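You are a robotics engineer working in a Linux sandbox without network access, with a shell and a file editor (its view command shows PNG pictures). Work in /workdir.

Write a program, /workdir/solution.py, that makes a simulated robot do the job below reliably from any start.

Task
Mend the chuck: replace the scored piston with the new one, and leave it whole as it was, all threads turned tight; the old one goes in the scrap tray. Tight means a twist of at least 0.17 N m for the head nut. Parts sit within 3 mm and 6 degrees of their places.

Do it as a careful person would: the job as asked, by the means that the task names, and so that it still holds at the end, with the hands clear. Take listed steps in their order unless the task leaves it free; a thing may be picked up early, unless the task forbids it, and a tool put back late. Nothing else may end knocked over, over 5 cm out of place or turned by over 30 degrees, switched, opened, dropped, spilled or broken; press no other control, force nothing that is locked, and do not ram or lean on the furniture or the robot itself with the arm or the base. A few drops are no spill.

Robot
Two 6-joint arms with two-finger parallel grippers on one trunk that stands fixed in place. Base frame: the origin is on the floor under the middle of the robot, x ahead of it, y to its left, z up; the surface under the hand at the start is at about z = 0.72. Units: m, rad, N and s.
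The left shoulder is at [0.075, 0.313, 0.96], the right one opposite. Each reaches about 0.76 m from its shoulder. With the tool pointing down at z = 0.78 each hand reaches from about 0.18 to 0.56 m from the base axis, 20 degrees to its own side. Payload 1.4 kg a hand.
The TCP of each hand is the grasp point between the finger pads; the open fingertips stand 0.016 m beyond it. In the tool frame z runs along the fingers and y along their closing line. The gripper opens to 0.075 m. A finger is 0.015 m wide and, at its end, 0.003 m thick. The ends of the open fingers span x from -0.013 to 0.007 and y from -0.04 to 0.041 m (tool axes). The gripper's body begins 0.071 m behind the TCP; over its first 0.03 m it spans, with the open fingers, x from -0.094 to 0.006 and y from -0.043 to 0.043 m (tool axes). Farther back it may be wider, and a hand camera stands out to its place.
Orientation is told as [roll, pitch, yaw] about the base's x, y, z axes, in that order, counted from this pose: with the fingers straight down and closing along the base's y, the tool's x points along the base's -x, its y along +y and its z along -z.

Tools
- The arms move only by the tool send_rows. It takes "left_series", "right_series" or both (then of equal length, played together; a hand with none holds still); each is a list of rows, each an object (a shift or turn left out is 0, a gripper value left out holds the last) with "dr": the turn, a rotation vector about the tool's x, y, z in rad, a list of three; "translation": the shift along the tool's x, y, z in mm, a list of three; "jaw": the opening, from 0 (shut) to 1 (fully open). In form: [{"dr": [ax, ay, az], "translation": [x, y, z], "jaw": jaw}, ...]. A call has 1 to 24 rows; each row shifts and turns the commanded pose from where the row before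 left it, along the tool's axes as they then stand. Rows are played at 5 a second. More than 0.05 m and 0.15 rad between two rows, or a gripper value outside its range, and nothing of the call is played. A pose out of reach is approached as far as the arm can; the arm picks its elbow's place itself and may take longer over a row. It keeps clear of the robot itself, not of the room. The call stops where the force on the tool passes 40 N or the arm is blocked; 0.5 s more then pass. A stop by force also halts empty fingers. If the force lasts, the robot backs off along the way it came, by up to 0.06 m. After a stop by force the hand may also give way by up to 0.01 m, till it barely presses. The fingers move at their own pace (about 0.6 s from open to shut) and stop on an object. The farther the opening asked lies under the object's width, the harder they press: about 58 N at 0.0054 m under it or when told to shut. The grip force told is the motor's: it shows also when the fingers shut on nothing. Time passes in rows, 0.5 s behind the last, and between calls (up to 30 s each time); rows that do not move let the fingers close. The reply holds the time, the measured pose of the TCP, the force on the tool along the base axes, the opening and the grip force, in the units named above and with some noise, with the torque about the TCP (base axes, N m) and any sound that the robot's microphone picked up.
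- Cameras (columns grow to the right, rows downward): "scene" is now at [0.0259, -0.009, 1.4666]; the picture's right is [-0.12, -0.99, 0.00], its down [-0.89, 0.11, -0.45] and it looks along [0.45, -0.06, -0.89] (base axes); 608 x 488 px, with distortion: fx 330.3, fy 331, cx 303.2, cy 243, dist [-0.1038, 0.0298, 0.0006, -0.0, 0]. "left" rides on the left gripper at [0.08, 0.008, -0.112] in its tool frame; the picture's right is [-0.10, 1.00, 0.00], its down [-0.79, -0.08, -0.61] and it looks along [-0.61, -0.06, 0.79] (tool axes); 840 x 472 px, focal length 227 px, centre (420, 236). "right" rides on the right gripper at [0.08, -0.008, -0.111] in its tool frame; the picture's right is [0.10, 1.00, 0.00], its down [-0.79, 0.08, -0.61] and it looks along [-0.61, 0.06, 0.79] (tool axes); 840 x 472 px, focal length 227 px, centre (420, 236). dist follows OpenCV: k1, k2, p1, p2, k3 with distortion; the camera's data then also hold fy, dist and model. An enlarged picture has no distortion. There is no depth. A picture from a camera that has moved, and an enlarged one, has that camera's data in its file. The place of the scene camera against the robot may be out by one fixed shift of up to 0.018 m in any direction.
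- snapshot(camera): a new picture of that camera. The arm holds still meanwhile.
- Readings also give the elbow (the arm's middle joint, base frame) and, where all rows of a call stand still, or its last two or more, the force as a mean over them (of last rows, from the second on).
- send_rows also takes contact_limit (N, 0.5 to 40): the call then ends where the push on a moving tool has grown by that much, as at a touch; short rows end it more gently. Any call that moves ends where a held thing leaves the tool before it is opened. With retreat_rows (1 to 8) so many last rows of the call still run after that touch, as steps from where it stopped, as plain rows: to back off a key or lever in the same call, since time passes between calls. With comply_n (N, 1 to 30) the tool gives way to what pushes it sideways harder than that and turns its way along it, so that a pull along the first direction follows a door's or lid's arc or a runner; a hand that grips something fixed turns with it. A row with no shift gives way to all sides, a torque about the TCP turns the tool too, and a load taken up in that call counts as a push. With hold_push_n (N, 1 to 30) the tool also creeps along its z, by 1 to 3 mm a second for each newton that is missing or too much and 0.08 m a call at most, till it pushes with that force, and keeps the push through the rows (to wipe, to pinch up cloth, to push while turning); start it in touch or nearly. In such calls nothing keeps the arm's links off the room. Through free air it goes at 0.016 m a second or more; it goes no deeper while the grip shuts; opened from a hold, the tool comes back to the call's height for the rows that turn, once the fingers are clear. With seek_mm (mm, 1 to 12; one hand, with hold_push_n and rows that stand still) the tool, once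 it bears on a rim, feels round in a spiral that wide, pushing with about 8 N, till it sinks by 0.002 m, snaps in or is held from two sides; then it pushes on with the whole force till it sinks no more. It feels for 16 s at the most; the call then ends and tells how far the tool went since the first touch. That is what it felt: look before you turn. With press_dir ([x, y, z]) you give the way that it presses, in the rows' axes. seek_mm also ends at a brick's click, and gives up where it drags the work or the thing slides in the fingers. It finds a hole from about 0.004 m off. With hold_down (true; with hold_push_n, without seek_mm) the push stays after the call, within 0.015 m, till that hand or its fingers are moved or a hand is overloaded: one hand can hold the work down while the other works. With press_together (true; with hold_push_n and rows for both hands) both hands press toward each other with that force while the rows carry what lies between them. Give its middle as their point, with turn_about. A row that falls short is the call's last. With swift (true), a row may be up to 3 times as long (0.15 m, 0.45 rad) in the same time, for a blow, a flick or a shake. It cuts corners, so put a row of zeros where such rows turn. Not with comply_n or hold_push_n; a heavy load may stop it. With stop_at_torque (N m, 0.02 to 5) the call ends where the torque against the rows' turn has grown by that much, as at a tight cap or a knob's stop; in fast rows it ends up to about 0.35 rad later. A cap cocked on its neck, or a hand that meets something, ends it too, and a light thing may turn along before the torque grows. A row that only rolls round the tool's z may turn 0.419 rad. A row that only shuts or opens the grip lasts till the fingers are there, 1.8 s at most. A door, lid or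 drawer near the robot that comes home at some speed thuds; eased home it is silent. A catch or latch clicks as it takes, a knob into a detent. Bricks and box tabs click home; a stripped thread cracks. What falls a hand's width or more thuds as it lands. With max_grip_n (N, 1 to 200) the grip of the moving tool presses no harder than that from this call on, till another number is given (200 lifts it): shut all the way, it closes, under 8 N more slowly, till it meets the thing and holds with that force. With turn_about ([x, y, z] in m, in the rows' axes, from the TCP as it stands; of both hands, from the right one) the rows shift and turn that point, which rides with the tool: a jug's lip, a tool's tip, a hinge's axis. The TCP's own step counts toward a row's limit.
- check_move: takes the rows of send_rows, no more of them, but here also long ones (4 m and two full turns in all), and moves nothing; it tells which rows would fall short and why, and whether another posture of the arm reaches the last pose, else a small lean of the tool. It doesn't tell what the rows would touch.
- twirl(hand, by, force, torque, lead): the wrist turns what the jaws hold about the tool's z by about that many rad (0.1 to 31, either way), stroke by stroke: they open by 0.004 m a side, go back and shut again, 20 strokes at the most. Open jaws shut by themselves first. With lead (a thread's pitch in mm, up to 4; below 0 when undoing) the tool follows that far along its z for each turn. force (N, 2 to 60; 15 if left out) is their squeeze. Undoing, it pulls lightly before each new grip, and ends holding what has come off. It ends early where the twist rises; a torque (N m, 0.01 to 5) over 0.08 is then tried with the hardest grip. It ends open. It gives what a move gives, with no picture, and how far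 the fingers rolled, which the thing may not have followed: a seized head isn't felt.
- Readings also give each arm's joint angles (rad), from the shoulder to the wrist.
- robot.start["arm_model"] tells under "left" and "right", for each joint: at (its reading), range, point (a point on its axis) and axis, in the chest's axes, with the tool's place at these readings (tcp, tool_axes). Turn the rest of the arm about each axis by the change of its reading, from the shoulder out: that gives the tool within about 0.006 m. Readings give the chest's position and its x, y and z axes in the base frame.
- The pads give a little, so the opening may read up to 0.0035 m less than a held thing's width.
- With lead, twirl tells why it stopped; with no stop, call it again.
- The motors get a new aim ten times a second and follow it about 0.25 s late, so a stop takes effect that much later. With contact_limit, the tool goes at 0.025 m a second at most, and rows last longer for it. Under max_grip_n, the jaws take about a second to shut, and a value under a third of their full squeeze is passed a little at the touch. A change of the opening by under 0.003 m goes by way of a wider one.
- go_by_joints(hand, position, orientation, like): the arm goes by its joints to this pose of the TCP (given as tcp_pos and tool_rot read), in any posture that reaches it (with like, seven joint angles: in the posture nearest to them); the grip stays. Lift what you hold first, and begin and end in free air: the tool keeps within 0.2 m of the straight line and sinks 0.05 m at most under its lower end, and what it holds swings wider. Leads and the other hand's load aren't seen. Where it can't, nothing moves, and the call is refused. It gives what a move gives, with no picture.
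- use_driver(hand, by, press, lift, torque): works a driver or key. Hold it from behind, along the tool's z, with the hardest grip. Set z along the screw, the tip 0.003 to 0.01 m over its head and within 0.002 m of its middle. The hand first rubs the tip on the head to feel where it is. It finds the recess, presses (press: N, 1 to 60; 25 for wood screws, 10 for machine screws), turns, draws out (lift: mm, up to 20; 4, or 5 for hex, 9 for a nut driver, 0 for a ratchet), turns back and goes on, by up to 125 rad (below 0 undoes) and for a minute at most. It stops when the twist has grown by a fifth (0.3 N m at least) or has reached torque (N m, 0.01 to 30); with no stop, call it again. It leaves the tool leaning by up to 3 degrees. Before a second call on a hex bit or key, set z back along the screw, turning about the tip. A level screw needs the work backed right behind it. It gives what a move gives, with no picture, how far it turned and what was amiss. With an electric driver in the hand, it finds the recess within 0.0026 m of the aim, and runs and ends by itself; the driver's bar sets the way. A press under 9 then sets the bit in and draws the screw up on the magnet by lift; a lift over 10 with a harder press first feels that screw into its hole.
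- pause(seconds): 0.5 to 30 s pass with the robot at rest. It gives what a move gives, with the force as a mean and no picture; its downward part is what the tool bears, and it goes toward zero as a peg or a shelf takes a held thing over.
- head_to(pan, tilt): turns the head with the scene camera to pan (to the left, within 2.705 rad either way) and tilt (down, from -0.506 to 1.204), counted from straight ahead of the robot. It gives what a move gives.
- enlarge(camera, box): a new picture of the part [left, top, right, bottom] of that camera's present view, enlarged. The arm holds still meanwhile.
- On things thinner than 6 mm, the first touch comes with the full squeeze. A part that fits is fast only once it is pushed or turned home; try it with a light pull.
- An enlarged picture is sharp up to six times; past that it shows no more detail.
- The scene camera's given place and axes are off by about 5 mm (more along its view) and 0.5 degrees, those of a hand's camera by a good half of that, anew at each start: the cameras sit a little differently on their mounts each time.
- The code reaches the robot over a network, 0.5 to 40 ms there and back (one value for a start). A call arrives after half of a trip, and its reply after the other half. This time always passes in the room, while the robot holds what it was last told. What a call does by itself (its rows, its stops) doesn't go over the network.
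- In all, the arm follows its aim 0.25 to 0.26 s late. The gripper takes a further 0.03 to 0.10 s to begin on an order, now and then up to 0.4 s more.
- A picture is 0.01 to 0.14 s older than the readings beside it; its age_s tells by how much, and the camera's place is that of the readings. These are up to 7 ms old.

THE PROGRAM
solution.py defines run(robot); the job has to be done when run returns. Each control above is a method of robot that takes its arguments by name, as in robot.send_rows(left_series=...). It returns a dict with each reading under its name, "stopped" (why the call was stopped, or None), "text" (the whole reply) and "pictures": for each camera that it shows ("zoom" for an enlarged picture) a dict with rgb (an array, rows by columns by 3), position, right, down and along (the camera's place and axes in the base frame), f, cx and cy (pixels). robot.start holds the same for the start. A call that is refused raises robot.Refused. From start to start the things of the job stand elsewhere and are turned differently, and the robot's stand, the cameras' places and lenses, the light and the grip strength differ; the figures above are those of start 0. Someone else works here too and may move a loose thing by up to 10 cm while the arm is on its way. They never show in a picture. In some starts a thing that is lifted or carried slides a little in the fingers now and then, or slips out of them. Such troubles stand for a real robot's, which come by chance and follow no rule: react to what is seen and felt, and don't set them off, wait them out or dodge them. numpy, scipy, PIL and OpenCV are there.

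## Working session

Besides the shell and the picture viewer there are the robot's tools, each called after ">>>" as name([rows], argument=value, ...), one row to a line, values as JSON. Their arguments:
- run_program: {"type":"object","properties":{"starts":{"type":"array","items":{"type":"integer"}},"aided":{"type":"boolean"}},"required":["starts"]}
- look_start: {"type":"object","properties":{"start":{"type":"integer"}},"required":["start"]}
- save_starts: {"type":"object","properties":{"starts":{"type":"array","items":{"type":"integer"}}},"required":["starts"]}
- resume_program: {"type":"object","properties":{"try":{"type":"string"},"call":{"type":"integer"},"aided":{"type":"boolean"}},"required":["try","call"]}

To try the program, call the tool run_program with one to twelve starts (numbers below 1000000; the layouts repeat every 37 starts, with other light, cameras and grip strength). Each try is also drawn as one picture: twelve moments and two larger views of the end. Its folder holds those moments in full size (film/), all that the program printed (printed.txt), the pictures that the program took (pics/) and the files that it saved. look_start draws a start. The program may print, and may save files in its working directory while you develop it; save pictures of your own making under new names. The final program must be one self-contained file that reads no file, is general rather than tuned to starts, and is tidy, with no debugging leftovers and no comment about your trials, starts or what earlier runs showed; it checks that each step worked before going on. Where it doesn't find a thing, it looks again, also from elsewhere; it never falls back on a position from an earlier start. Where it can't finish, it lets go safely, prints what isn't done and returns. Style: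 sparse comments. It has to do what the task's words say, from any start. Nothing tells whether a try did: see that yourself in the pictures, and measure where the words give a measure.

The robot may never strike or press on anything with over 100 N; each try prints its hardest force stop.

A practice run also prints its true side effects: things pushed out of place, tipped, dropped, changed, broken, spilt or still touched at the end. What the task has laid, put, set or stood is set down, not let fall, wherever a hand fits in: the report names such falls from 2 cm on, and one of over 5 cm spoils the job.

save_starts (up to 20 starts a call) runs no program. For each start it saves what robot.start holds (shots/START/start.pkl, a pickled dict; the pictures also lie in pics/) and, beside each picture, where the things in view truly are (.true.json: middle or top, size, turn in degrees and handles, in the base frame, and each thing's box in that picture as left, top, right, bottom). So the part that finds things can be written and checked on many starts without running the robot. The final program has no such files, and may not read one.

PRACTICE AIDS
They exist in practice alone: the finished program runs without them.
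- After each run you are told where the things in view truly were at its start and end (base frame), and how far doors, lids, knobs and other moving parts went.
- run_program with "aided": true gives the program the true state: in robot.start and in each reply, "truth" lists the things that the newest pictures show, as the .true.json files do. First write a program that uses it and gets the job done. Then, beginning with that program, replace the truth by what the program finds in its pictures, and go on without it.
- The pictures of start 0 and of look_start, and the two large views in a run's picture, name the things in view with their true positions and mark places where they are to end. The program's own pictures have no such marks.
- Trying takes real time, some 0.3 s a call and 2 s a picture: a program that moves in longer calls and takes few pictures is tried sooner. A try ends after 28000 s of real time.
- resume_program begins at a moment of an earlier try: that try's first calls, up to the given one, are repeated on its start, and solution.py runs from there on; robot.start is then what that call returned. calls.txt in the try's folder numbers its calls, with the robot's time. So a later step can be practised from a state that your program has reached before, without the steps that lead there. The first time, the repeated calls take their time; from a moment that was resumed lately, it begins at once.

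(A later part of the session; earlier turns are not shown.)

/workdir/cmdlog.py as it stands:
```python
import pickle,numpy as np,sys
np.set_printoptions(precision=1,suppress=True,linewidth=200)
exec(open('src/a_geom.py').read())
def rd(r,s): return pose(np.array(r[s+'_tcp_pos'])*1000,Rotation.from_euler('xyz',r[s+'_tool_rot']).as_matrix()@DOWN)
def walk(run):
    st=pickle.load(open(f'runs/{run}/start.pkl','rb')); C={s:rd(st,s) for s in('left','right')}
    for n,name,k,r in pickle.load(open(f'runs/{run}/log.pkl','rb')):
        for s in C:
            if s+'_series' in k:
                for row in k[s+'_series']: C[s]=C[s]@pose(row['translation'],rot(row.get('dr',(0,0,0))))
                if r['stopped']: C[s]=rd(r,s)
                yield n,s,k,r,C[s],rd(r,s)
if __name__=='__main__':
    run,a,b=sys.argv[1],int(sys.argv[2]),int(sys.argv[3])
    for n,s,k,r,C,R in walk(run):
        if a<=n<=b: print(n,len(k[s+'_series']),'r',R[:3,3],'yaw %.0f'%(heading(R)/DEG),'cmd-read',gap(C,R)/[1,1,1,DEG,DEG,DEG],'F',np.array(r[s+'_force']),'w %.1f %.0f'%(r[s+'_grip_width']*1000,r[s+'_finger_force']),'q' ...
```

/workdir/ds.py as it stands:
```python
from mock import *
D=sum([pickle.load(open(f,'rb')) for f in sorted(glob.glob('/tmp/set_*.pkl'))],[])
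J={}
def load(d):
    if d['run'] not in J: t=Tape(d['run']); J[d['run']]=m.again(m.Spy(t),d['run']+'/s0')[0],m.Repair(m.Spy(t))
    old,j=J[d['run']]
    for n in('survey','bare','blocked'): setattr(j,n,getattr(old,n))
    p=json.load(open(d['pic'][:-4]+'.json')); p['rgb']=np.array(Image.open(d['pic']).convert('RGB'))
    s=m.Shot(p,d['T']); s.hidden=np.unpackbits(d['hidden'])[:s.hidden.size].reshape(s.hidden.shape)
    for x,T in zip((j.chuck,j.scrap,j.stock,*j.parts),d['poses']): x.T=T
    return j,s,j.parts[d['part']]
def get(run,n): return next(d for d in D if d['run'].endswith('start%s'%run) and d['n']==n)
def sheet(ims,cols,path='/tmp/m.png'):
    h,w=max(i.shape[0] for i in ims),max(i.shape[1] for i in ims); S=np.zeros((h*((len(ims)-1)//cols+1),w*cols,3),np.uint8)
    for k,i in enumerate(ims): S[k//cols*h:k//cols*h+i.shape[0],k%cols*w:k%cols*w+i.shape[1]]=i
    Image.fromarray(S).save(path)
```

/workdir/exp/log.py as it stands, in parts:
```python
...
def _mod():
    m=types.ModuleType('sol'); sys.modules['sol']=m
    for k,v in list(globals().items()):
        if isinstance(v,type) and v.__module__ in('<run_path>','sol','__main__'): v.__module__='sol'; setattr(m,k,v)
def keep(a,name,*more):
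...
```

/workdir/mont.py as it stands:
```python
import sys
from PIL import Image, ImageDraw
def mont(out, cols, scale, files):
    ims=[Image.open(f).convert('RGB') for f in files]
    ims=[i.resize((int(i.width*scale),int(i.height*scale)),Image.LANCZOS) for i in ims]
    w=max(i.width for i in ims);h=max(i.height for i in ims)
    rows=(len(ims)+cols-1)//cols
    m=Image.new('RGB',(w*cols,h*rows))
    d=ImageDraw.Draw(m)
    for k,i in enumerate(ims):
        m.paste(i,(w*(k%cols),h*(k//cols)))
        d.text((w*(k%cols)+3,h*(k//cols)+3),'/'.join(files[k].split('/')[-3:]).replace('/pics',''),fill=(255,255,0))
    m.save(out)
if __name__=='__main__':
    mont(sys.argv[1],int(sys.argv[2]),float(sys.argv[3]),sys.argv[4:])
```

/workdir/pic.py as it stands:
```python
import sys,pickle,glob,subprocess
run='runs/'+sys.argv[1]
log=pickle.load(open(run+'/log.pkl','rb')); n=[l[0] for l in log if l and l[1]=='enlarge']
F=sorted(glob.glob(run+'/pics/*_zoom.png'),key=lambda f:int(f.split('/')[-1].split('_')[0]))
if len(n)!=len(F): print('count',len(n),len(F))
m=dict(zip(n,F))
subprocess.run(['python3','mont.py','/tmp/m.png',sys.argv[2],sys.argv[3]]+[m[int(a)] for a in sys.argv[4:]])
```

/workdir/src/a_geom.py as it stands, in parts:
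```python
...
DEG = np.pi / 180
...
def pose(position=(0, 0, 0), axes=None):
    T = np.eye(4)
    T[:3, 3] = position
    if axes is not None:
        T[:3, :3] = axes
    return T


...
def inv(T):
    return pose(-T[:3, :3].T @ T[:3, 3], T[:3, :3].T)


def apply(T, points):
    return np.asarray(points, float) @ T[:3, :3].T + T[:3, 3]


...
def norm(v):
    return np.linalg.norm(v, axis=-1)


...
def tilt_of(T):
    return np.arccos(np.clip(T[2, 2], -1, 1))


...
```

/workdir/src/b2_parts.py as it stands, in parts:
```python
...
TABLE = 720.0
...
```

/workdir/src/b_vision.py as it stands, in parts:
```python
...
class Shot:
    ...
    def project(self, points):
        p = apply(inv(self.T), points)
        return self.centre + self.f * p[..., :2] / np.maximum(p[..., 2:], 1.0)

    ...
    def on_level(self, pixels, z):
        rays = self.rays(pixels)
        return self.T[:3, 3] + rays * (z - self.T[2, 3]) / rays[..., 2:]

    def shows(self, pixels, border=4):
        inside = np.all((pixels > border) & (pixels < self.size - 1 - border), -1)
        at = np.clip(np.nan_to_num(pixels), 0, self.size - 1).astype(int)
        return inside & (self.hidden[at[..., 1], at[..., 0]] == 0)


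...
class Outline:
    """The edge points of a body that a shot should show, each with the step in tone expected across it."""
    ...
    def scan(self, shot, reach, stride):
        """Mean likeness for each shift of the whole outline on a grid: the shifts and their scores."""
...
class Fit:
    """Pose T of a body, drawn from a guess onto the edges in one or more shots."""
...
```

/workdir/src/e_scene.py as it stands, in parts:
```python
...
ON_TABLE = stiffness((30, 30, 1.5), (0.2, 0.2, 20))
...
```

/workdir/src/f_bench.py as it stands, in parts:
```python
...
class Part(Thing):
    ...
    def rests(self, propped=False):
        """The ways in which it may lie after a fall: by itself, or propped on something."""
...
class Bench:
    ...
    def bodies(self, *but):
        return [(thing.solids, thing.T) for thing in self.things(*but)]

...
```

View /tmp/m.png

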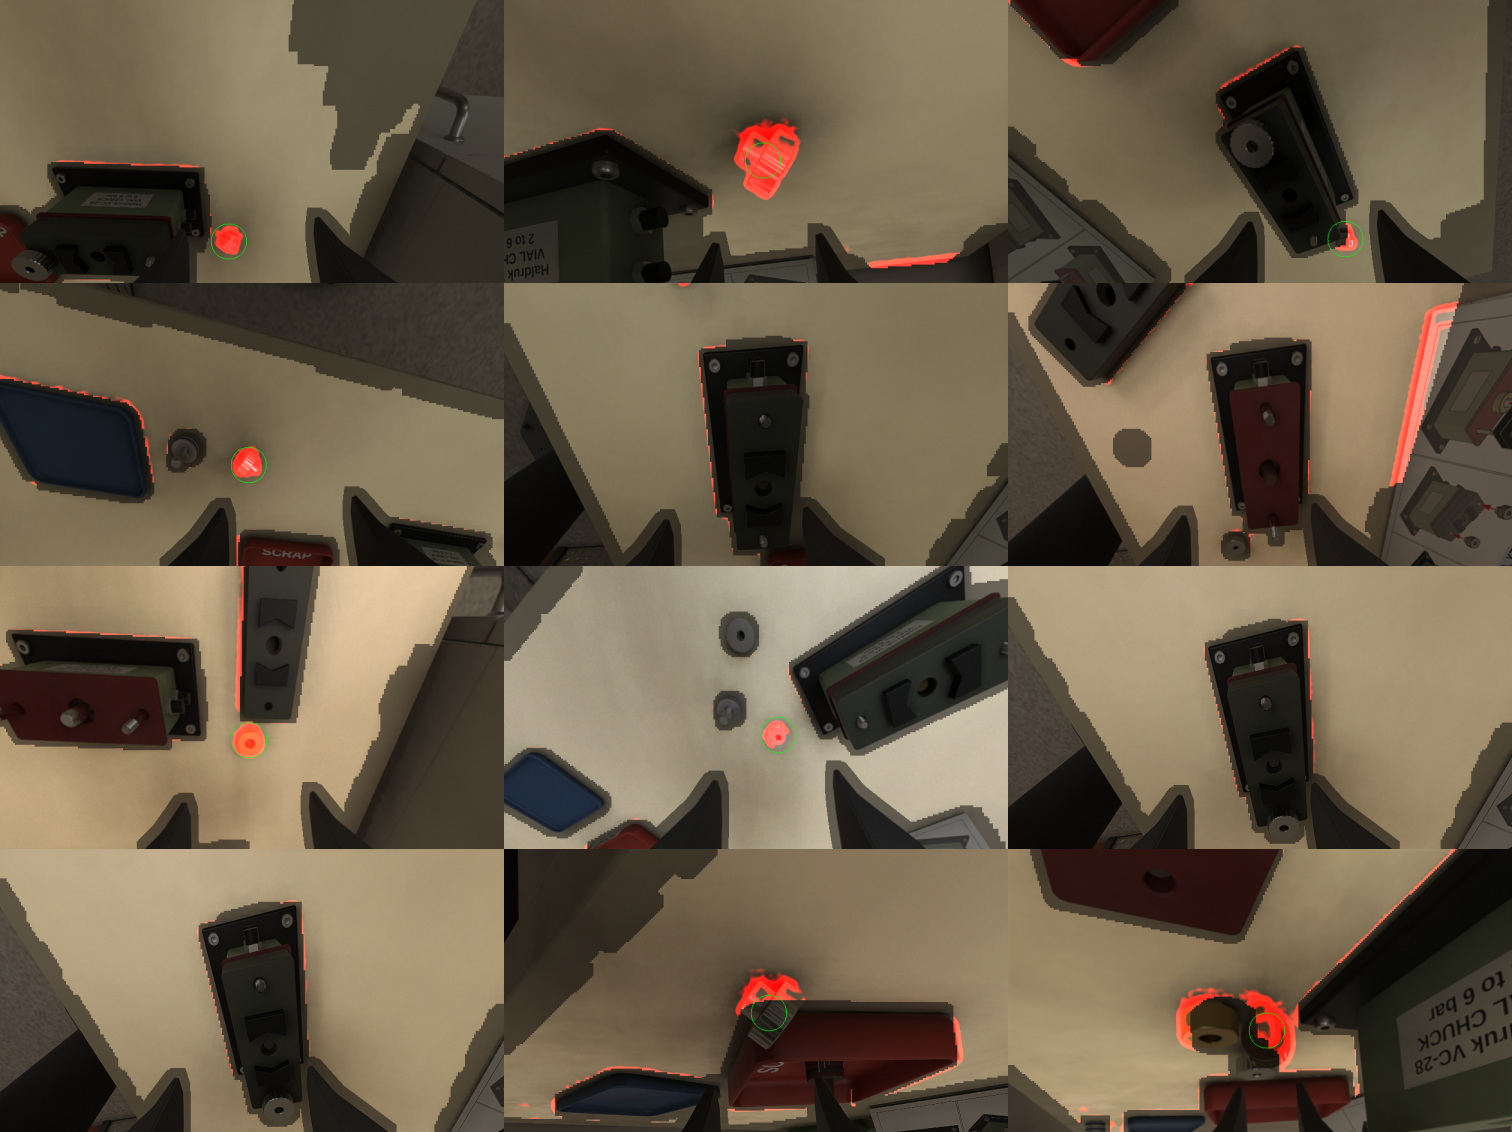

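```bash
cd /workdir && cat > t36.py <<'E'
from ds import *
ims=[]
def hyps(shot,solids,place,rests,reach,others,grain=1.2,top=10):
    found=[]; scale=shot.f/apply(inv(shot.T),place)[2]
    for rest in rests:
        T=pose(place)@rest; o=Outline(shot,solids,T,others)
        if len(o.points)>=25:
            sh,sc=o.scan(shot,reach*scale,max(2,int(grain*scale))); mid=apply(T,o.points.mean(0)); there=shot.on_level(shot.project(mid)+sh[sc.argmax()],mid[2]); found.append((sc.max(),pose(there-mid)@T))
    found.sort(key=lambda i:-i[0]); out=[]
    for k,(sc,T) in enumerate(found[:top]):
        f=Fit([shot],solids,T,ON_TABLE,others,slack=2.2); f=Fit([shot],solids,f.T,ON_TABLE,others); f.rank=k; out.append(f)
    return sorted(out,key=lambda f:-f.merit)
if __name__=='__main__':
  for d in D:
    if d['part'] not in (0,1,3,5,6) or not d['truth']: continue
    j,s,p=load(d); c=d['truth'][0]; scale=s.f/apply(inv(s.T),c)[2]
    if scale<2.6 or not s.shows(s.project(c),20): continue
    F=hyps(s,p.solids,np.r_[c[:2],TABLE],p.rests(),14,j.bodies(p),top=38)
    if not F or c[2]>760: continue
    print(len(ims),d['run'][9:],d['n'],p.name[-6:],'%.1f px'%scale,'t',d['truth'][2],'|',' | '.join('%.2f %d t%.0f a%.0f d%.0f r%d'%(f.merit,f.count,tilt_of(f.T)/DEG,np.arctan2(f.T[1,2],f.T[0,2])/DEG,norm((apply(f.T,p.middle)-c)),f.rank) for f in F[:4]))
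    im=np.clip(s.rgb*1.4,0,255).astype(np.uint8); o=F[0].outlines[0]
    for q,w in zip(s.project(apply(F[0].T,o.points)),o.weight): cv2.circle(im,(int(round(q[0])),int(round(q[1]))),1,(0,255,0) if w>.4 else (255,0,0),-1)
    at=s.project(c); ims.append(cv2.resize(cv2.getRectSubPix(im,(int(60*scale),)*2,tuple(at.tolist())),(210,210))); cv2.putText(ims[-1],str(len(ims)-1),(4,16),0,.5,(255,255,0))
  sheet(ims,7)
E
python3 t36.py
```

```text
0 5 124 ad nut 4.4 px t 53 | 0.60 92 t52 a-21 d1 r1 | 0.58 79 t52 a-39 d2 r0 | 0.47 75 t0 a-36 d6 r2 | 0.44 93 t52 a-160 d6 r4
1 5 188 ad nut 4.2 px t 56 | 0.54 71 t52 a60 d2 r1 | 0.43 101 t90 a-76 d2 r3 | 0.42 109 t180 a42 d14 r16 | 0.42 102 t90 a12 d7 r0
2 5 220 ad nut 4.1 px t 56 | 0.54 108 t53 a60 d2 r0 | 0.43 102 t90 a-89 d3 r5 | 0.42 102 t90 a-91 d4 r25 | 0.39 102 t90 a22 d2 r18
3 5 280 ad nut 4.3 px t 56 | 0.49 119 t53 a61 d1 r1 | 0.36 108 t52 a-0 d7 r9 | 0.36 100 t52 a160 d6 r5 | 0.36 70 t90 a-33 d4 r18
4 5 414 ad nut 4.1 px t 180 | 0.70 97 t180 a4 d4 r0 | 0.46 86 t0 a67 d13 r13 | 0.43 61 t90 a177 d4 r28 | 0.42 64 t90 a175 d4 r17
5 22 102 ad nut 3.6 px t 180 | 0.70 91 t180 a-61 d4 r1 | 0.64 65 t0 a-77 d7 r0 | 0.55 92 t52 a60 d4 r7 | 0.53 97 t52 a180 d3 r8
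6 22 115 ad nut 3.6 px t 180 | 0.70 86 t180 a-46 d3 r2 | 0.65 61 t0 a-79 d7 r0 | 0.53 90 t52 a180 d3 r8 | 0.52 82 t52 a80 d4 r5
7 22 391 piston 3.4 px t 90 | 0.62 188 t90 a30 d2 r3 | 0.62 189 t90 a30 d2 r0 | 0.62 189 t90 a30 d2 r1 | 0.62 189 t90 a30 d2 r8
8 88 588 ad nut 4.2 px t 53 | 0.42 101 t52 a-40 d10 r0 | 0.41 102 t90 a4 d6 r14 | 0.41 102 t90 a4 d6 r29 | 0.41 71 t52 a39 d6 r12
9 88 700 ad nut 4.3 px t 53 | 0.43 110 t90 a-31 d6 r0 | 0.43 93 t90 a-73 d4 r2 | 0.42 110 t90 a-29 d5 r4 | 0.41 115 t52 a39 d5 r26
10 88 784 ad nut 4.2 px t 53 | 0.48 59 t90 a63 d32 r25 | 0.46 70 t52 a40 d5 r3 | 0.44 102 t90 a-103 d6 r16 | 0.41 84 t52 a-101 d8 r29
11 0 200 e bush 3.8 px t 0 | 0.56 122 t0 a172 d1 r0 | 0.43 142 t180 a-1 d5 r1 | 0.30 111 t52 a120 d4 r8 | 0.28 107 t52 a-160 d4 r17
12 0 264 piston 3.6 px t 90 | 0.46 141 t90 a116 d2 r0 | 0.41 114 t90 a-64 d26 r17 | 0.40 113 t90 a-64 d26 r11 | 0.27 160 t90 a93 d7 r4
13 9 294 piston 3.2 px t 0 | 0.74 210 t0 a75 d2 r0 | 0.41 47 t52 a140 d17 r2 | 0.37 67 t52 a120 d22 r1 | 0.36 194 t52 a-41 d3 r7
14 9 297 piston 2.8 px t 0 | 0.73 204 t0 a108 d1 r0 | 0.44 47 t52 a140 d16 r1 | 0.37 197 t90 a18 d16 r4 | 0.36 165 t90 a-41 d10 r8
15 9 315 piston 3.2 px t 0 | 0.73 211 t0 a170 d1 r0 | 0.45 47 t52 a140 d25 r1 | 0.39 73 t52 a120 d21 r2 | 0.35 165 t90 a-42 d14 r4
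16 9 318 piston 2.8 px t 0 | 0.72 206 t0 a108 d0 r0 | 0.41 47 t52 a140 d17 r1 | 0.36 173 t90 a-29 d10 r20 | 0.35 221 t52 a40 d11 r9
17 18 396 piston 3.5 px t 104 | 0.42 114 t90 a-6 d29 r13 | 0.41 113 t90 a-6 d29 r29 | 0.41 114 t90 a-4 d28 r10 | 0.39 120 t90 a177 d2 r0
```

View /tmp/m.png

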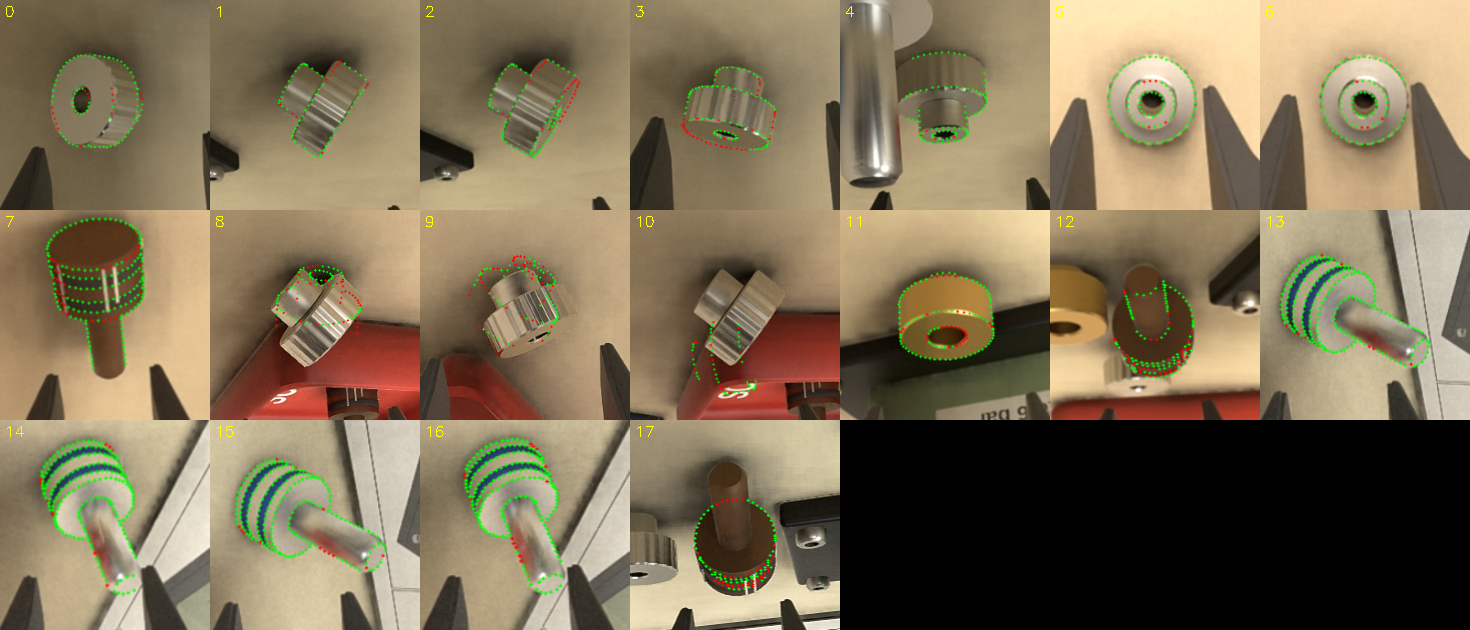

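```bash
cd /workdir && grep MISSED runs/023_*/out.txt | cut -c1-200; awk '/^FOUND 211/,/^FOUND 259/' runs/023_start4/out.txt | grep -v -E "TRUTH|match|loose" | cut -c1-190; python3 cmdlog.py 023_start4 222 232 | cut -c1-200; awk '/^FOUND 285/,/^FOUND 295/' runs/023_start22/out.txt | grep -v -E "TRUTH" | cut -c1-190
```

```text
runs/023_start22/out.txt:107 MISSED T [333.5 163.5 742.1] aim-read [ 0.3 -2.  -1.   0.1 -0.1  0.2] F [-1.9  0.9  0.7] M [ 0.01  0.07 -0.02] w 23.7 53
runs/023_start22/out.txt:121 MISSED T [336.2 162.2 745.4] aim-read [-0.7 -0.6 -2.5  0.1  0.1  0.3] F [0.3 0.3 0.9] M [ 0.04  0.03 -0.06] w 0.0 41
runs/023_start9/out.txt:306 MISSED T [553.5  35.9 763.2] aim-read [ 0.4 -0.9 -3.7 -0.1  0.1 -0. ] F [-3.   1.7  1.2] M [-0.03 -0.01  0.03] w 0.0 39
runs/023_start9/out.txt:326 MISSED T [555.8  35.5 764.8] aim-read [-0.5 -0.2 -4.   0.2  0.4 -0. ] F [-2.   0.9  0.7] M [ 0.03 -0.02  0.01] w 0.0 39
FOUND 211 jaw head [288.51 282.3  736.27] 179.82311059847567
GRAB jaw head cost 0.6 left 45 z axis [ 0.11 -0.39 -0.91] y axis [-0.96 -0.28  0.  ] lay 16
  travel left [287. 286. 785.] level 840.0 clash 0 17
  fix 213 0.69 671 [-1.07 -1.35  0.02 -0.22 -0.21  0.1 ]
GRAB jaw head cost 0.0 left 45 z axis [ 0.11 -0.39 -0.91] y axis [-0.96 -0.28  0.01] lay 16
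  held 221 jaw head 0.84 40 [ 1.1  0.1  0.1 -0.  -0.1  0.1] 0.84 40 [ 1.1  0.1  0.1 -0.  -0.1  0.1]
LAY jaw head 16 cpu 150
  spot jaw head [ -9.16 -96.66   0.  ] 20.7
  travel left [281. 259. 801.] level 900.0 clash 0 46
  held 225 jaw head 0.50 42 [ 3.9 -0.3 -0.7  0.6  1.3 -0.5] 0.52 38 [-0.8 -0.4 -3.7  0.2  1.4 -0.4]
  fix 226 0.70 547 [-0.29 -0.29 -0.71  0.43 -0.02  0.18]
  unsettled 228 [ 3.03 -4.53  9.07 -3.08 -1.77 -1.13]
229 put 17.0 T [287.9 247.9 801.1] aim-read [-10.   12.8 -26.9   7.4   4.2   1.7] F [-0.1 -0.8 14.7] M [ 0.08  0.54 -0.01] w 43.9 53
Trouble: something is in the way of the jaw head.
TROUBLE 229
LAY jaw head 16 cpu 155
  spot jaw head [ 102.72 -113.49    0.  ] 6.3
  travel left [272. 147. 804.] level 810.0 clash 0 22
  held 236 jaw head 0.27 42 [-0.1  1.5  0.1 -0.6  0.   1.4] 0.54 35 [ -4.6  -0.1 -18.8  -0.    4.7   0.2]
  fix 237 0.62 110 [-0.65  1.5   1.25 -0.85  0.06 -0.09]
  unsettled 239 [ -2.14 -11.06  29.7   -9.47  -0.9   -4.17]
240 put 37.5 T [269.4 115.2 811.9] aim-read [ -0.2  20.7 -48.4  13.7   2.6   6.6] F [-1.4 -1.7 15.2] M [0.16 0.09 0.02] w 43.9 52
Trouble: something is in the way of the jaw head.
TROUBLE 240
LAY jaw head 18 cpu 157
  spot jaw head [230.83 -98.43   0.  ] 6.6
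  travel left [289.   3. 794.] level 780.0 clash 0 18
  held 243 jaw head 0.05 35 [ 1.1  1.3  0.  -0.1  0.   0.1] 0.04 36 [ 0.8  0.   2.5 -0.  -0.2  0. ]
245 put -3.3 T [291.    2.  771.1] aim-read [ 0.3  3.  -2.5  0.4 -0.9  0.1] F [-2.  -0.3 -2.6] M [-0.02  0.05  0.1 ] w 43.8 52
246 put -10.8 T [289.2   3.4 763.7] aim-read [ 0.2  1.8 -0.9  0.2 -0.8 -0.2] F [-0.8 -1.4  1.7] M [ 0.06 -0.02  0.07] w 43.8 52
247 put -13.7 T [290.7   3.5 760.7] aim-read [-0.5  2.  -2.9 -0.  -1.  -0.3] F [-1.3  1.7  6.2] M [0.98 0.06 0.  ] w 43.8 52
248 put -14.5 T [292.9   3.  759.9] aim-read [-2.   2.4 -6.4 -0.3 -1.  -1.3] F [-0.7  2.1 14.2] M [2.1  0.2  0.09] w 43.8 52
  travel left [280.  24. 876.] level 720.0 clash 0 16
  sway [-0.59  2.2   0.26  0.08 -0.1   0.07]
  fix 255 0.61 403 [-0.38 -0.   -1.13  0.1  -0.18  0.04]
  travel left [279.  23. 876.] level 720.0 clash 0 12
  fix 258 0.69 618 [ 0.27 -0.55 -0.73  0.23 -0.02  0.06]
FOUND 259 jaw head [294.23  39.04 736.83] 179.94401096624
222 24 r [257.8 248.1 947.5] yaw 10 cmd-read [ 0.8 -3.   8.2 -2.4 -1.7 -0.5] F [ 0.2 -1.3 -3. ] w 43.9 53 q [-21. -17. 138.  52.  43.  -2.] 
223 24 r [285.9 246.3 802.8] yaw -60 cmd-read [ 0.6 -0.8  2.6 -1.1 -0.8 -0.6] F [-1.1 -1.   2.3] w 43.9 53 q [-22.  12. 164. -13.  24. -71.] 
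224 1 r [286.2 245.9 802.8] yaw -60 cmd-read [ 0.2 -0.4  1.1 -0.9 -0.8 -0.6] F [0.2 0.2 3.9] w 43.9 53 q [-22.  12. 164. -13.  23. -71.] 
227 1 r [290.8 239.6 802.6] yaw -61 cmd-read [-3.8  2.7 -4.9  1.4  0.4 -0.2] F [-1.2  2.5  7. ] w 43.9 52 q [-22.  17. 165. -21.  19. -68.] 
228 2 r [290.5 240.8 802. ] yaw -61 cmd-read [-6.1  6.3 -9.8  2.9  1.5  0.6] F [0.7 3.3 0.4] w 43.9 54 q [-23.  17. 164. -20.  19. -70.] 
229 9 r [292.5 236.1 799.9] yaw -62 cmd-read [-10.   12.8 -26.9   7.4   4.2   1.7] F [-0.1 -0.8 14.7] w 43.9 53 q [-23.  23. 164. -27.  14. -69.] 
230 7 r [293.6 235.  801.5] yaw -62 cmd-read [-1.1  1.1 -1.6  0.5 -0.1 -0. ] F [-0.8  0.3 -0.8] w 43.9 53 q [-23.  23. 164. -29.  14. -67.] 
231 24 r [275.  130.9 817.5] yaw -90 cmd-read [ -4.5   8.8 -15.2   3.9  -0.3   0.2] F [-1.6 -1.1  8.3] w 43.9 53 q [  6.  17. 154.  -8.  18. -70.] 
232 1 r [274.4 130.3 817.3] yaw -90 cmd-read [ -4.    9.5 -17.8   4.6  -0.1   0.5] F [-2.8 -2.7  9.3] w 43.9 53 q [  6.  18. 153.  -8.  17. -71.] 
FOUND 285 jaw head [378.21 357.17 776.05] 89.82955963601904
GRAB jaw head cost 1.0 left 45 z axis [ 0.56  0.22 -0.8 ] y axis [-0.36  0.93  0.  ] lay 2
  travel left [376. 356. 820.] level 852.0 clash 0 15
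  fix 289 0.63 760 [ 1.08 -0.27  0.6   0.11 -0.23 -0.13]
  match 290 jaw head 1 1 0.23 260 [373.92 369.31 773.33] tilt 92 False cpu 563
  loose 0.37 260 [368.12 365.41 776.35] tilt 103
Trouble: the jaw head does not lie as it seemed to.
TROUBLE 290
  travel left [358. 354. 876.] level 780.0 clash 0 11
  fix 293 0.63 690 [-0.13 -0.17 -0.06  0.03 -0.01  0.04]
  sits 294 jaw head 0.08 194 [-1.09 -0.28 -1.9  -0.24 -0.39 -0.07]
  sits 294 jaw head 0.15 224 [-3.88  0.39  1.84 -0.61  1.1   0.02]
  sits 294 jaw head 0.03 212 [ 0.87  0.83  7.5   0.6  -0.7  -0.53]
  sits 294 jaw head 0.05 224 [-0.02 -1.32  9.31  1.06  0.36 -1.64]
  sits 294 jaw head 0.07 222 [-0.14 -0.72 12.72  0.5  -1.31  0.24]
  sits 294 jaw head 0.07 225 [-1.29 -1.73 14.09 -0.22  1.41  0.76]
  sits 294 jaw head 0.08 221 [ 0.14 -1.95 18.55 -1.08 -0.43  1.12]
  sits 294 jaw head 0.05 218 [ 0.52 -1.62 20.42  0.38  0.06  0.4 ]
  sits 294 jaw head 0.08 210 [ 0.55 -0.65 23.42  0.38 -0.24  0.54]
  sits 294 jaw head 0.08 208 [ 1.21 -1.75 26.02 -0.37  0.64  1.61]
  sits 294 jaw head 0.15 199 [ 2.4  -0.44 30.22 -1.33  1.26  1.23]
  sits 294 jaw head 0.14 202 [-0.15  1.41 33.99 -0.49 -0.75  2.05]
  match 295 jaw head 16 108 0.78 239 [332.5  345.56 737.45] tilt 0 False cpu 593
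  loose 0.78 240 [332.51 345.32 737.63] tilt 2
FOUND 295 jaw head [332.5  345.56 737.45] 0.20187502862929568
```

```bash
cd /workdir && python3 pic.py 023_start4 3 0.6 395 400 214 259 304 353
```

```text
(no output)
```

View /tmp/m.png

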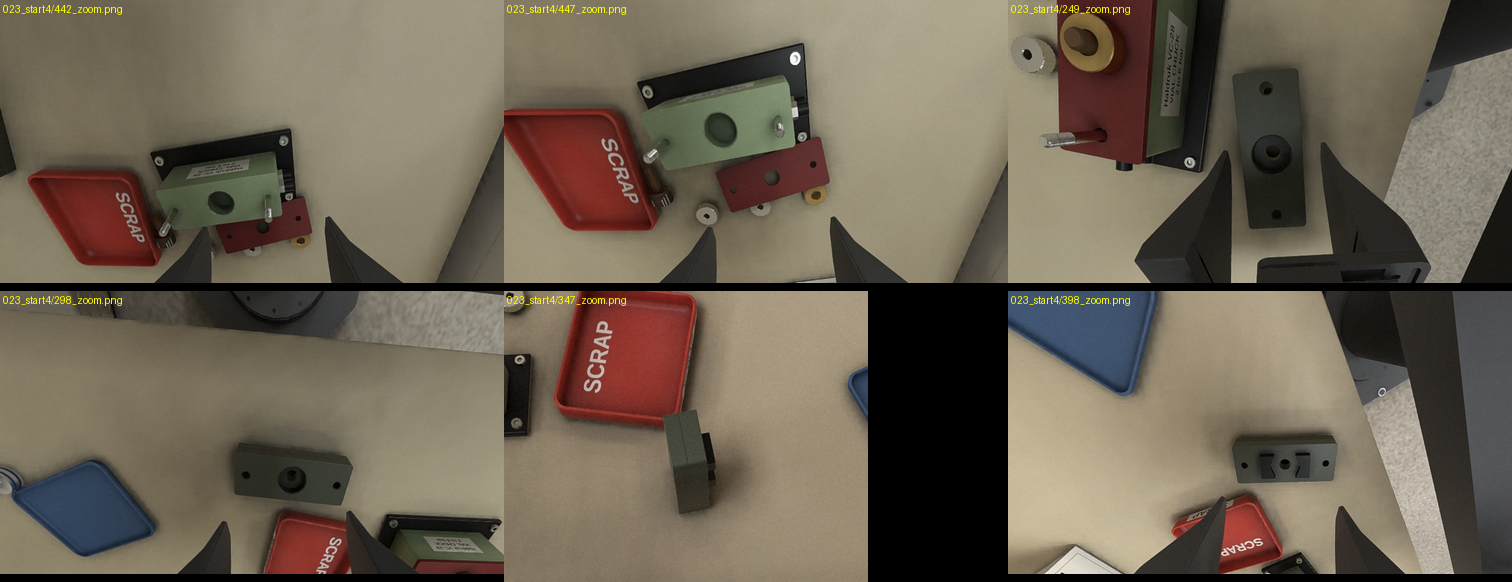

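```bash
cd /workdir && python3 - <<'E'
import pickle
L=pickle.load(open('/workdir/runs/023_start4/log.pkl','rb')); last=None
for n,name,k,r in L[350:392]:
    t=[(x['name'][:6],x['centre'],x['tilt']) for x in r.get('truth') or [] if 'scored' in x['name'] or 'bush' in x['name']]
    if t!=last: print(n,name,t,r.get('left_tcp_pos'))
    last=t
E
awk '/^STEP 4/,/^STEP 5/' runs/023_start4/out.txt | cut -c1-200;  python3 cmdlog.py 023_start4 354 372 | cut -c1-200
```

```text
351 send_rows [('guide ', [0.385, 0.228, 0.795], 0)] [0.2666, 0.3057, 1.079]
352 enlarge [('guide ', [0.385, 0.228, 0.795], 0), ('scored', [0.385, 0.228, 0.788], 0)] None
353 enlarge [] None
356 enlarge [('guide ', [0.385, 0.228, 0.795], 0), ('scored', [0.385, 0.228, 0.788], 0)] None
364 send_rows [('guide ', [0.386, 0.228, 0.841], 0), ('scored', [0.385, 0.228, 0.788], 0)] [0.3847, 0.2293, 0.8534]
366 send_rows [('guide ', [0.48, 0.302, 0.749], 1), ('scored', [0.385, 0.228, 0.788], 0)] [0.4793, 0.3038, 0.7599]
367 enlarge [('guide ', [0.48, 0.302, 0.749], 1)] None
368 enlarge [('guide ', [0.48, 0.302, 0.749], 1), ('scored', [0.385, 0.228, 0.788], 0)] None
369 send_rows [('guide ', [0.48, 0.301, 0.739], 0), ('scored', [0.385, 0.228, 0.788], 0)] [0.4798, 0.3018, 0.7509]
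370 send_rows [('guide ', [0.481, 0.3, 0.728], 0), ('scored', [0.385, 0.228, 0.788], 0)] [0.4798, 0.3005, 0.7387]
371 send_rows [('guide ', [0.48, 0.3, 0.728], 0), ('scored', [0.385, 0.228, 0.788], 0)] [0.4798, 0.3017, 0.7396]
372 send_rows [('guide ', [0.48, 0.3, 0.727], 0), ('scored', [0.385, 0.228, 0.788], 0)] [0.4787, 0.3014, 0.739]
374 enlarge [('guide ', [0.48, 0.3, 0.727], 0)] None
376 enlarge [('guide ', [0.48, 0.3, 0.727], 0), ('scored', [0.385, 0.228, 0.788], 0)] None
385 send_rows [('guide ', [0.48, 0.3, 0.727], 0), ('scored', [0.386, 0.228, 0.811], 1)] [0.3862, 0.2287, 0.8438]
387 send_rows [('guide ', [0.481, 0.303, 0.727], 0), ('scored', [0.44, 0.162, 0.733], 88)] [0.3895, 0.2716, 0.8793]
388 send_rows [('guide ', [0.481, 0.303, 0.727], 0), ('scored', [0.437, 0.127, 0.732], 90)] [0.3893, 0.2717, 0.8791]
STEP 4 take off the guide bush call 353 cpu 531
  travel left [383. 240. 850.] level 780.0 clash 0 12
  fix 356 0.70 712 [ 0.05  0.14  0.3  -0.02  0.19  0.08]
  fix 360 0.67 670 [ 0.13 -0.19 -0.45 -0.13 -0.14 -0.14]
  held 365 guide bush 0.58 79 [-0.6 -0.1  0.6  0.  -0.  -0. ] 0.61 80 [-1.5 -0.1  1.6  0.1 -1.  -0. ]
  spot guide bush [-71.75  95.8    0.  ] 4.4
  travel left [478. 314. 763.] level 840.0 clash 0 19
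  held 367 guide bush 0.62 80 [-0.3 -0.1  0.4  0.  -0.  -0. ] 0.62 80 [-1.  -0.1  1.2  0.1 -0.9 -0. ]
  fix 368 0.71 497 [-0.03  0.6   0.35  0.14  0.04  0.08]
370 put -1.4 T [478.3 314.1 741.5] aim-read [-2.4 -0.1 -5.6 -0.1  0.1 -0.5] F [-2.   0.3  2.5] M [-0.06  0.02 -0.03] w 24.4 53
  see 374 guide bush 15 0 ('0.70 107', array([480.3 , 313.25, 719.29]), array([-0.09,  0.95, -0.71, -0.03, -0.05,  0.  ]))
Done: take off the guide bush
STEP 5 take off the gasket call 374 cpu 532
354 18 r [ 264.1 -325.  1075.8] yaw -0 cmd-read [-1.7  0.4 -0.2  0.4 -0.1 -0.1] F [ 0.4 -0.2 -2.4] w 74.9 0 q [-10. -21.  99.  79.  85.  -8.] 
355 15 r [386.  226.2 852.5] yaw -12 cmd-read [-3.3  2.1 -3.9  0.2  0.1 -0.4] F [-0.4  0.3  0.6] w 39.9 0 q [ 12.  23. 106.  45.  88.   0.] 
357 2 r [386.8 228.8 847.7] yaw -12 cmd-read [-3.2  2.3 -4.1  0.2  0.2 -0.4] F [ 1.6 -1.4  1.6] w 39.9 0 q [ 12.  23. 107.  43.  88.  -0.] 
358 1 r [385.4 228.1 843.5] yaw -12 cmd-read [-3.5  0.9 -2.9  0.1  0.3 -0.3] F [0.5 0.6 1.4] w 39.9 0 q [ 12.  23. 107.  43.  89.   0.] 
359 4 r [384.6 228.3 811.7] yaw -12 cmd-read [-3.1  0.8 -2.5  0.1  0.2 -0.4] F [-0.6 -0.5  0.5] w 39.9 0 q [ 12.  27. 110.  36.  89.  -0.] 
361 1 r [384.2 228.5 806.9] yaw -12 cmd-read [-2.8  0.6 -1.5  0.  -0.1 -0.1] F [-3.1  0.6  1.6] w 39.9 0 q [ 12.  28. 110.  36.  89.  -0.] 
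362 1 r [384.4 230.7 807.1] yaw -12 cmd-read [-2.   1.   1.9  0.  -0.3  0.1] F [ 5.3 -2.4 -1.6] w 39.9 0 q [ 11.  28. 111.  36.  89.  -0.] 
363 1 r [384.2 230.7 806.8] yaw -12 cmd-read [-1.8  1.   2.2  0.1 -0.3 -0.1] F [ 1.6 -1.6 -0.9] w 24.4 53 q [ 11.  28. 111.  36.  89.   0.] 
364 12 r [384.7 229.3 853.4] yaw -12 cmd-read [-1.2  1.4  4.2 -0.3 -0.6 -0.3] F [ 0.9  0.2 -2. ] w 24.4 53 q [ 12.  23. 106.  45.  89.  -0.] 
366 22 r [479.3 303.8 759.9] yaw -39 cmd-read [-2.   0.7 -2.1  0.1 -0.1 -0.4] F [-0.1 -0.4  0.9] w 24.4 53 q [  1.  49.  86.  41.  83. -38.] 
369 1 r [479.8 301.8 750.9] yaw -39 cmd-read [-2.5 -1.2 -2.3 -0.  -0.  -0.4] F [-2.4  0.2  1.2] w 24.4 53 q [  1.  50.  86.  40.  84. -38.] 
370 6 r [479.8 300.5 738.7] yaw -40 cmd-read [-2.4 -0.1 -5.6 -0.1  0.1 -0.5] F [-2.   0.3  2.5] w 24.4 53 q [  1.  52.  86.  38.  84. -38.] 
371 1 r [479.8 301.7 739.6] yaw -40 cmd-read [-1.5  0.2 -0.6 -0.2 -0.2 -0.3] F [ 1.9  0.  -0.9] w 24.4 53 q [  1.  51.  86.  38.  84. -38.] 
372 1 r [478.7 301.4 739. ] yaw -40 cmd-read [-0.4  0.5 -0.  -0.2 -0.1 -0.3] F [ 1.2  0.1 -0.2] w 40.4 0 q [  1.  51.  87.  37.  84. -38.] 
```

```bash
cd /workdir && python3 - <<'E'
import pickle,glob
L=pickle.load(open('/workdir/runs/023_start4/log.pkl','rb')); last=None
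for n,name,k,r in L[381:388]:
    print(n,name,[(x['name'][:6],x['centre'],x['tilt']) for x in r.get('truth') or [] if 'scored' in x['name'] or 'gasket' in x['name']],r.get('left_tcp_pos'),r.get('left_force'))
# in all aided runs: piston height after gasket lift
for f in sorted(glob.glob('/workdir/runs/0[12]*/log.pkl')):
    L=pickle.load(open(f,'rb')); 
    for l in L:
        if not l: continue
        T={x['name']:x for x in l[3].get('truth') or []}
        if 'head gasket' in T and 'scored piston' in T and T['head gasket']['centre'][2]>.81:
            print(f[14:-8],l[0],T['scored piston']['centre'][2],end='; '); break
E
awk '/^STEP 5/,/^FOUND 395/' runs/023_start4/out.txt | cut -c1-200 | head -8; python3 cmdlog.py 023_start4 380 387 | cut -c1-200; python3 pic.py 023_start4 2 0.9 376 386
```

```text
382 send_rows [('head g', [0.385, 0.228, 0.789], 0), ('scored', [0.385, 0.228, 0.788], 0)] [0.3865, 0.2286, 0.7984] [-0.5, -0.6, -1.3]
383 send_rows [('head g', [0.385, 0.228, 0.789], 0), ('scored', [0.385, 0.228, 0.788], 0)] [0.385, 0.2296, 0.798] [-6.6, 2.7, 1.2]
384 send_rows [('head g', [0.385, 0.228, 0.789], 0), ('scored', [0.385, 0.228, 0.788], 0)] [0.3855, 0.229, 0.7982] [1.3, -0.6, 0.7]
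385 send_rows [('head g', [0.386, 0.227, 0.808], 1), ('scored', [0.386, 0.228, 0.811], 1)] [0.3862, 0.2287, 0.8438] [-0.1, -0.6, -1.4]
386 enlarge [('head g', [0.386, 0.227, 0.808], 1), ('scored', [0.386, 0.228, 0.811], 1)] None None
387 send_rows [('head g', [0.45, 0.258, 0.737], 170), ('scored', [0.44, 0.162, 0.733], 88)] [0.3895, 0.2716, 0.8793] [4.6, -1.7, -0.1]
388 send_rows [('head g', [0.45, 0.258, 0.736], 166), ('scored', [0.437, 0.127, 0.732], 90)] [0.3893, 0.2717, 0.8791] [-0.1, -0.7, -0.5]
014_start6 80 0.788; 016_start1 259 0.788; 016_start23 302 0.788; 016_start3 208 0.788; 016_start6 201 0.788; 017_start11 256 0.788; 017_start12 237 0.788; 017_start16 237 0.788; 017_start19 287 0.788; 017_start20 209 0.788; 017_start23 286 0.788; 017_start3 233 0.788; 017_start33 215 0.788; 017_start4 217 0.788; 017_start5 219 0.788; 020_start1 318 0.788; 020_start12 235 0.788; 020_start13 204 0.788; 020_start16 317 0.788; 020_start23 429 0.788; 020_start25 218 0.788; 020_start29 213 0.788; 020_start30 199 0.788; 020_start34 206 0.788; 020_start35 209 0.788; 020_start6 207 0.788; 020_start8 267 0.788; 022_start101 211 0.788; 022_start88 222 0.788; 022_start96 212 0.788; 023_start0 227 0.788; 023_start18 363 0.788; 023_start22 346 0.788; 023_start31 218 0.788; 023_start36 313 0.788; 023_start88 227 0.788; 023_start9 203 0.788; 023_start96 210 0.788; STEP 5 take off the gasket call 374 cpu 532
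  travel left [385. 240. 849.] level 840.0 clash 0 15
  fix 376 0.70 482 [ 0.06 -0.71 -0.59  0.16  0.1   0.07]
  fix 380 0.69 441 [ 0.14  0.08 -0.1  -0.08  0.06  0.1 ]
  held 386 gasket 0.19 120 [-0.9 -2.7 -0.1 -0.1 -0.   0.1] 0.65 148 [ 0.2  0.3 26.2 -0.2 -0.   0. ]
  spot gasket [-136.45    0.28    0.  ] 4.3
  travel left [385. 376. 781.] level 840.0 clash 0 24
INJECT 387 gasket [388.29 281.65 881.01] 8 28
381 1 r [386.7 228.5 798.4] yaw -91 cmd-read [-3.1  2.9 -3.   0.2  0.2 -0.5] F [ 4.6 -1.7  1.8] w 62.4 0 q [ 19.  30. 111.  42.  88. -72.] 
382 1 r [386.5 228.6 798.4] yaw -91 cmd-read [-3.   1.4  0.6  0.2 -0.1 -0.4] F [-0.5 -0.6 -1.3] w 62.4 0 q [ 19.  30. 111.  42.  89. -72.] 
383 1 r [385.  229.6 798. ] yaw -91 cmd-read [-2.8  1.1 -0.7  0.1 -0.1 -0.2] F [-6.6  2.7  1.2] w 62.4 0 q [ 19.  30. 111.  42.  89. -72.] 
384 1 r [385.5 229.  798.2] yaw -91 cmd-read [-3.3  1.7 -0.9  0.   0.1 -0.2] F [ 1.3 -0.6  0.7] w 46.9 53 q [ 19.  30. 111.  42.  89. -72.] 
385 12 r [386.2 228.7 843.8] yaw -91 cmd-read [-1.4  1.7  4.7 -0.1 -0.4 -0.3] F [-0.1 -0.6 -1.4] w 8.5 54 q [ 19.  25. 106.  51.  89. -72.] 
387 8 r [389.5 271.6 879.3] yaw -65 cmd-read [-2.7  3.4 -0.9  0.   0.1  0.1] F [ 4.6 -1.7 -0.1] w 53.0 0 q [ 10.  24.  99.  59.  89. -54.] 
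```

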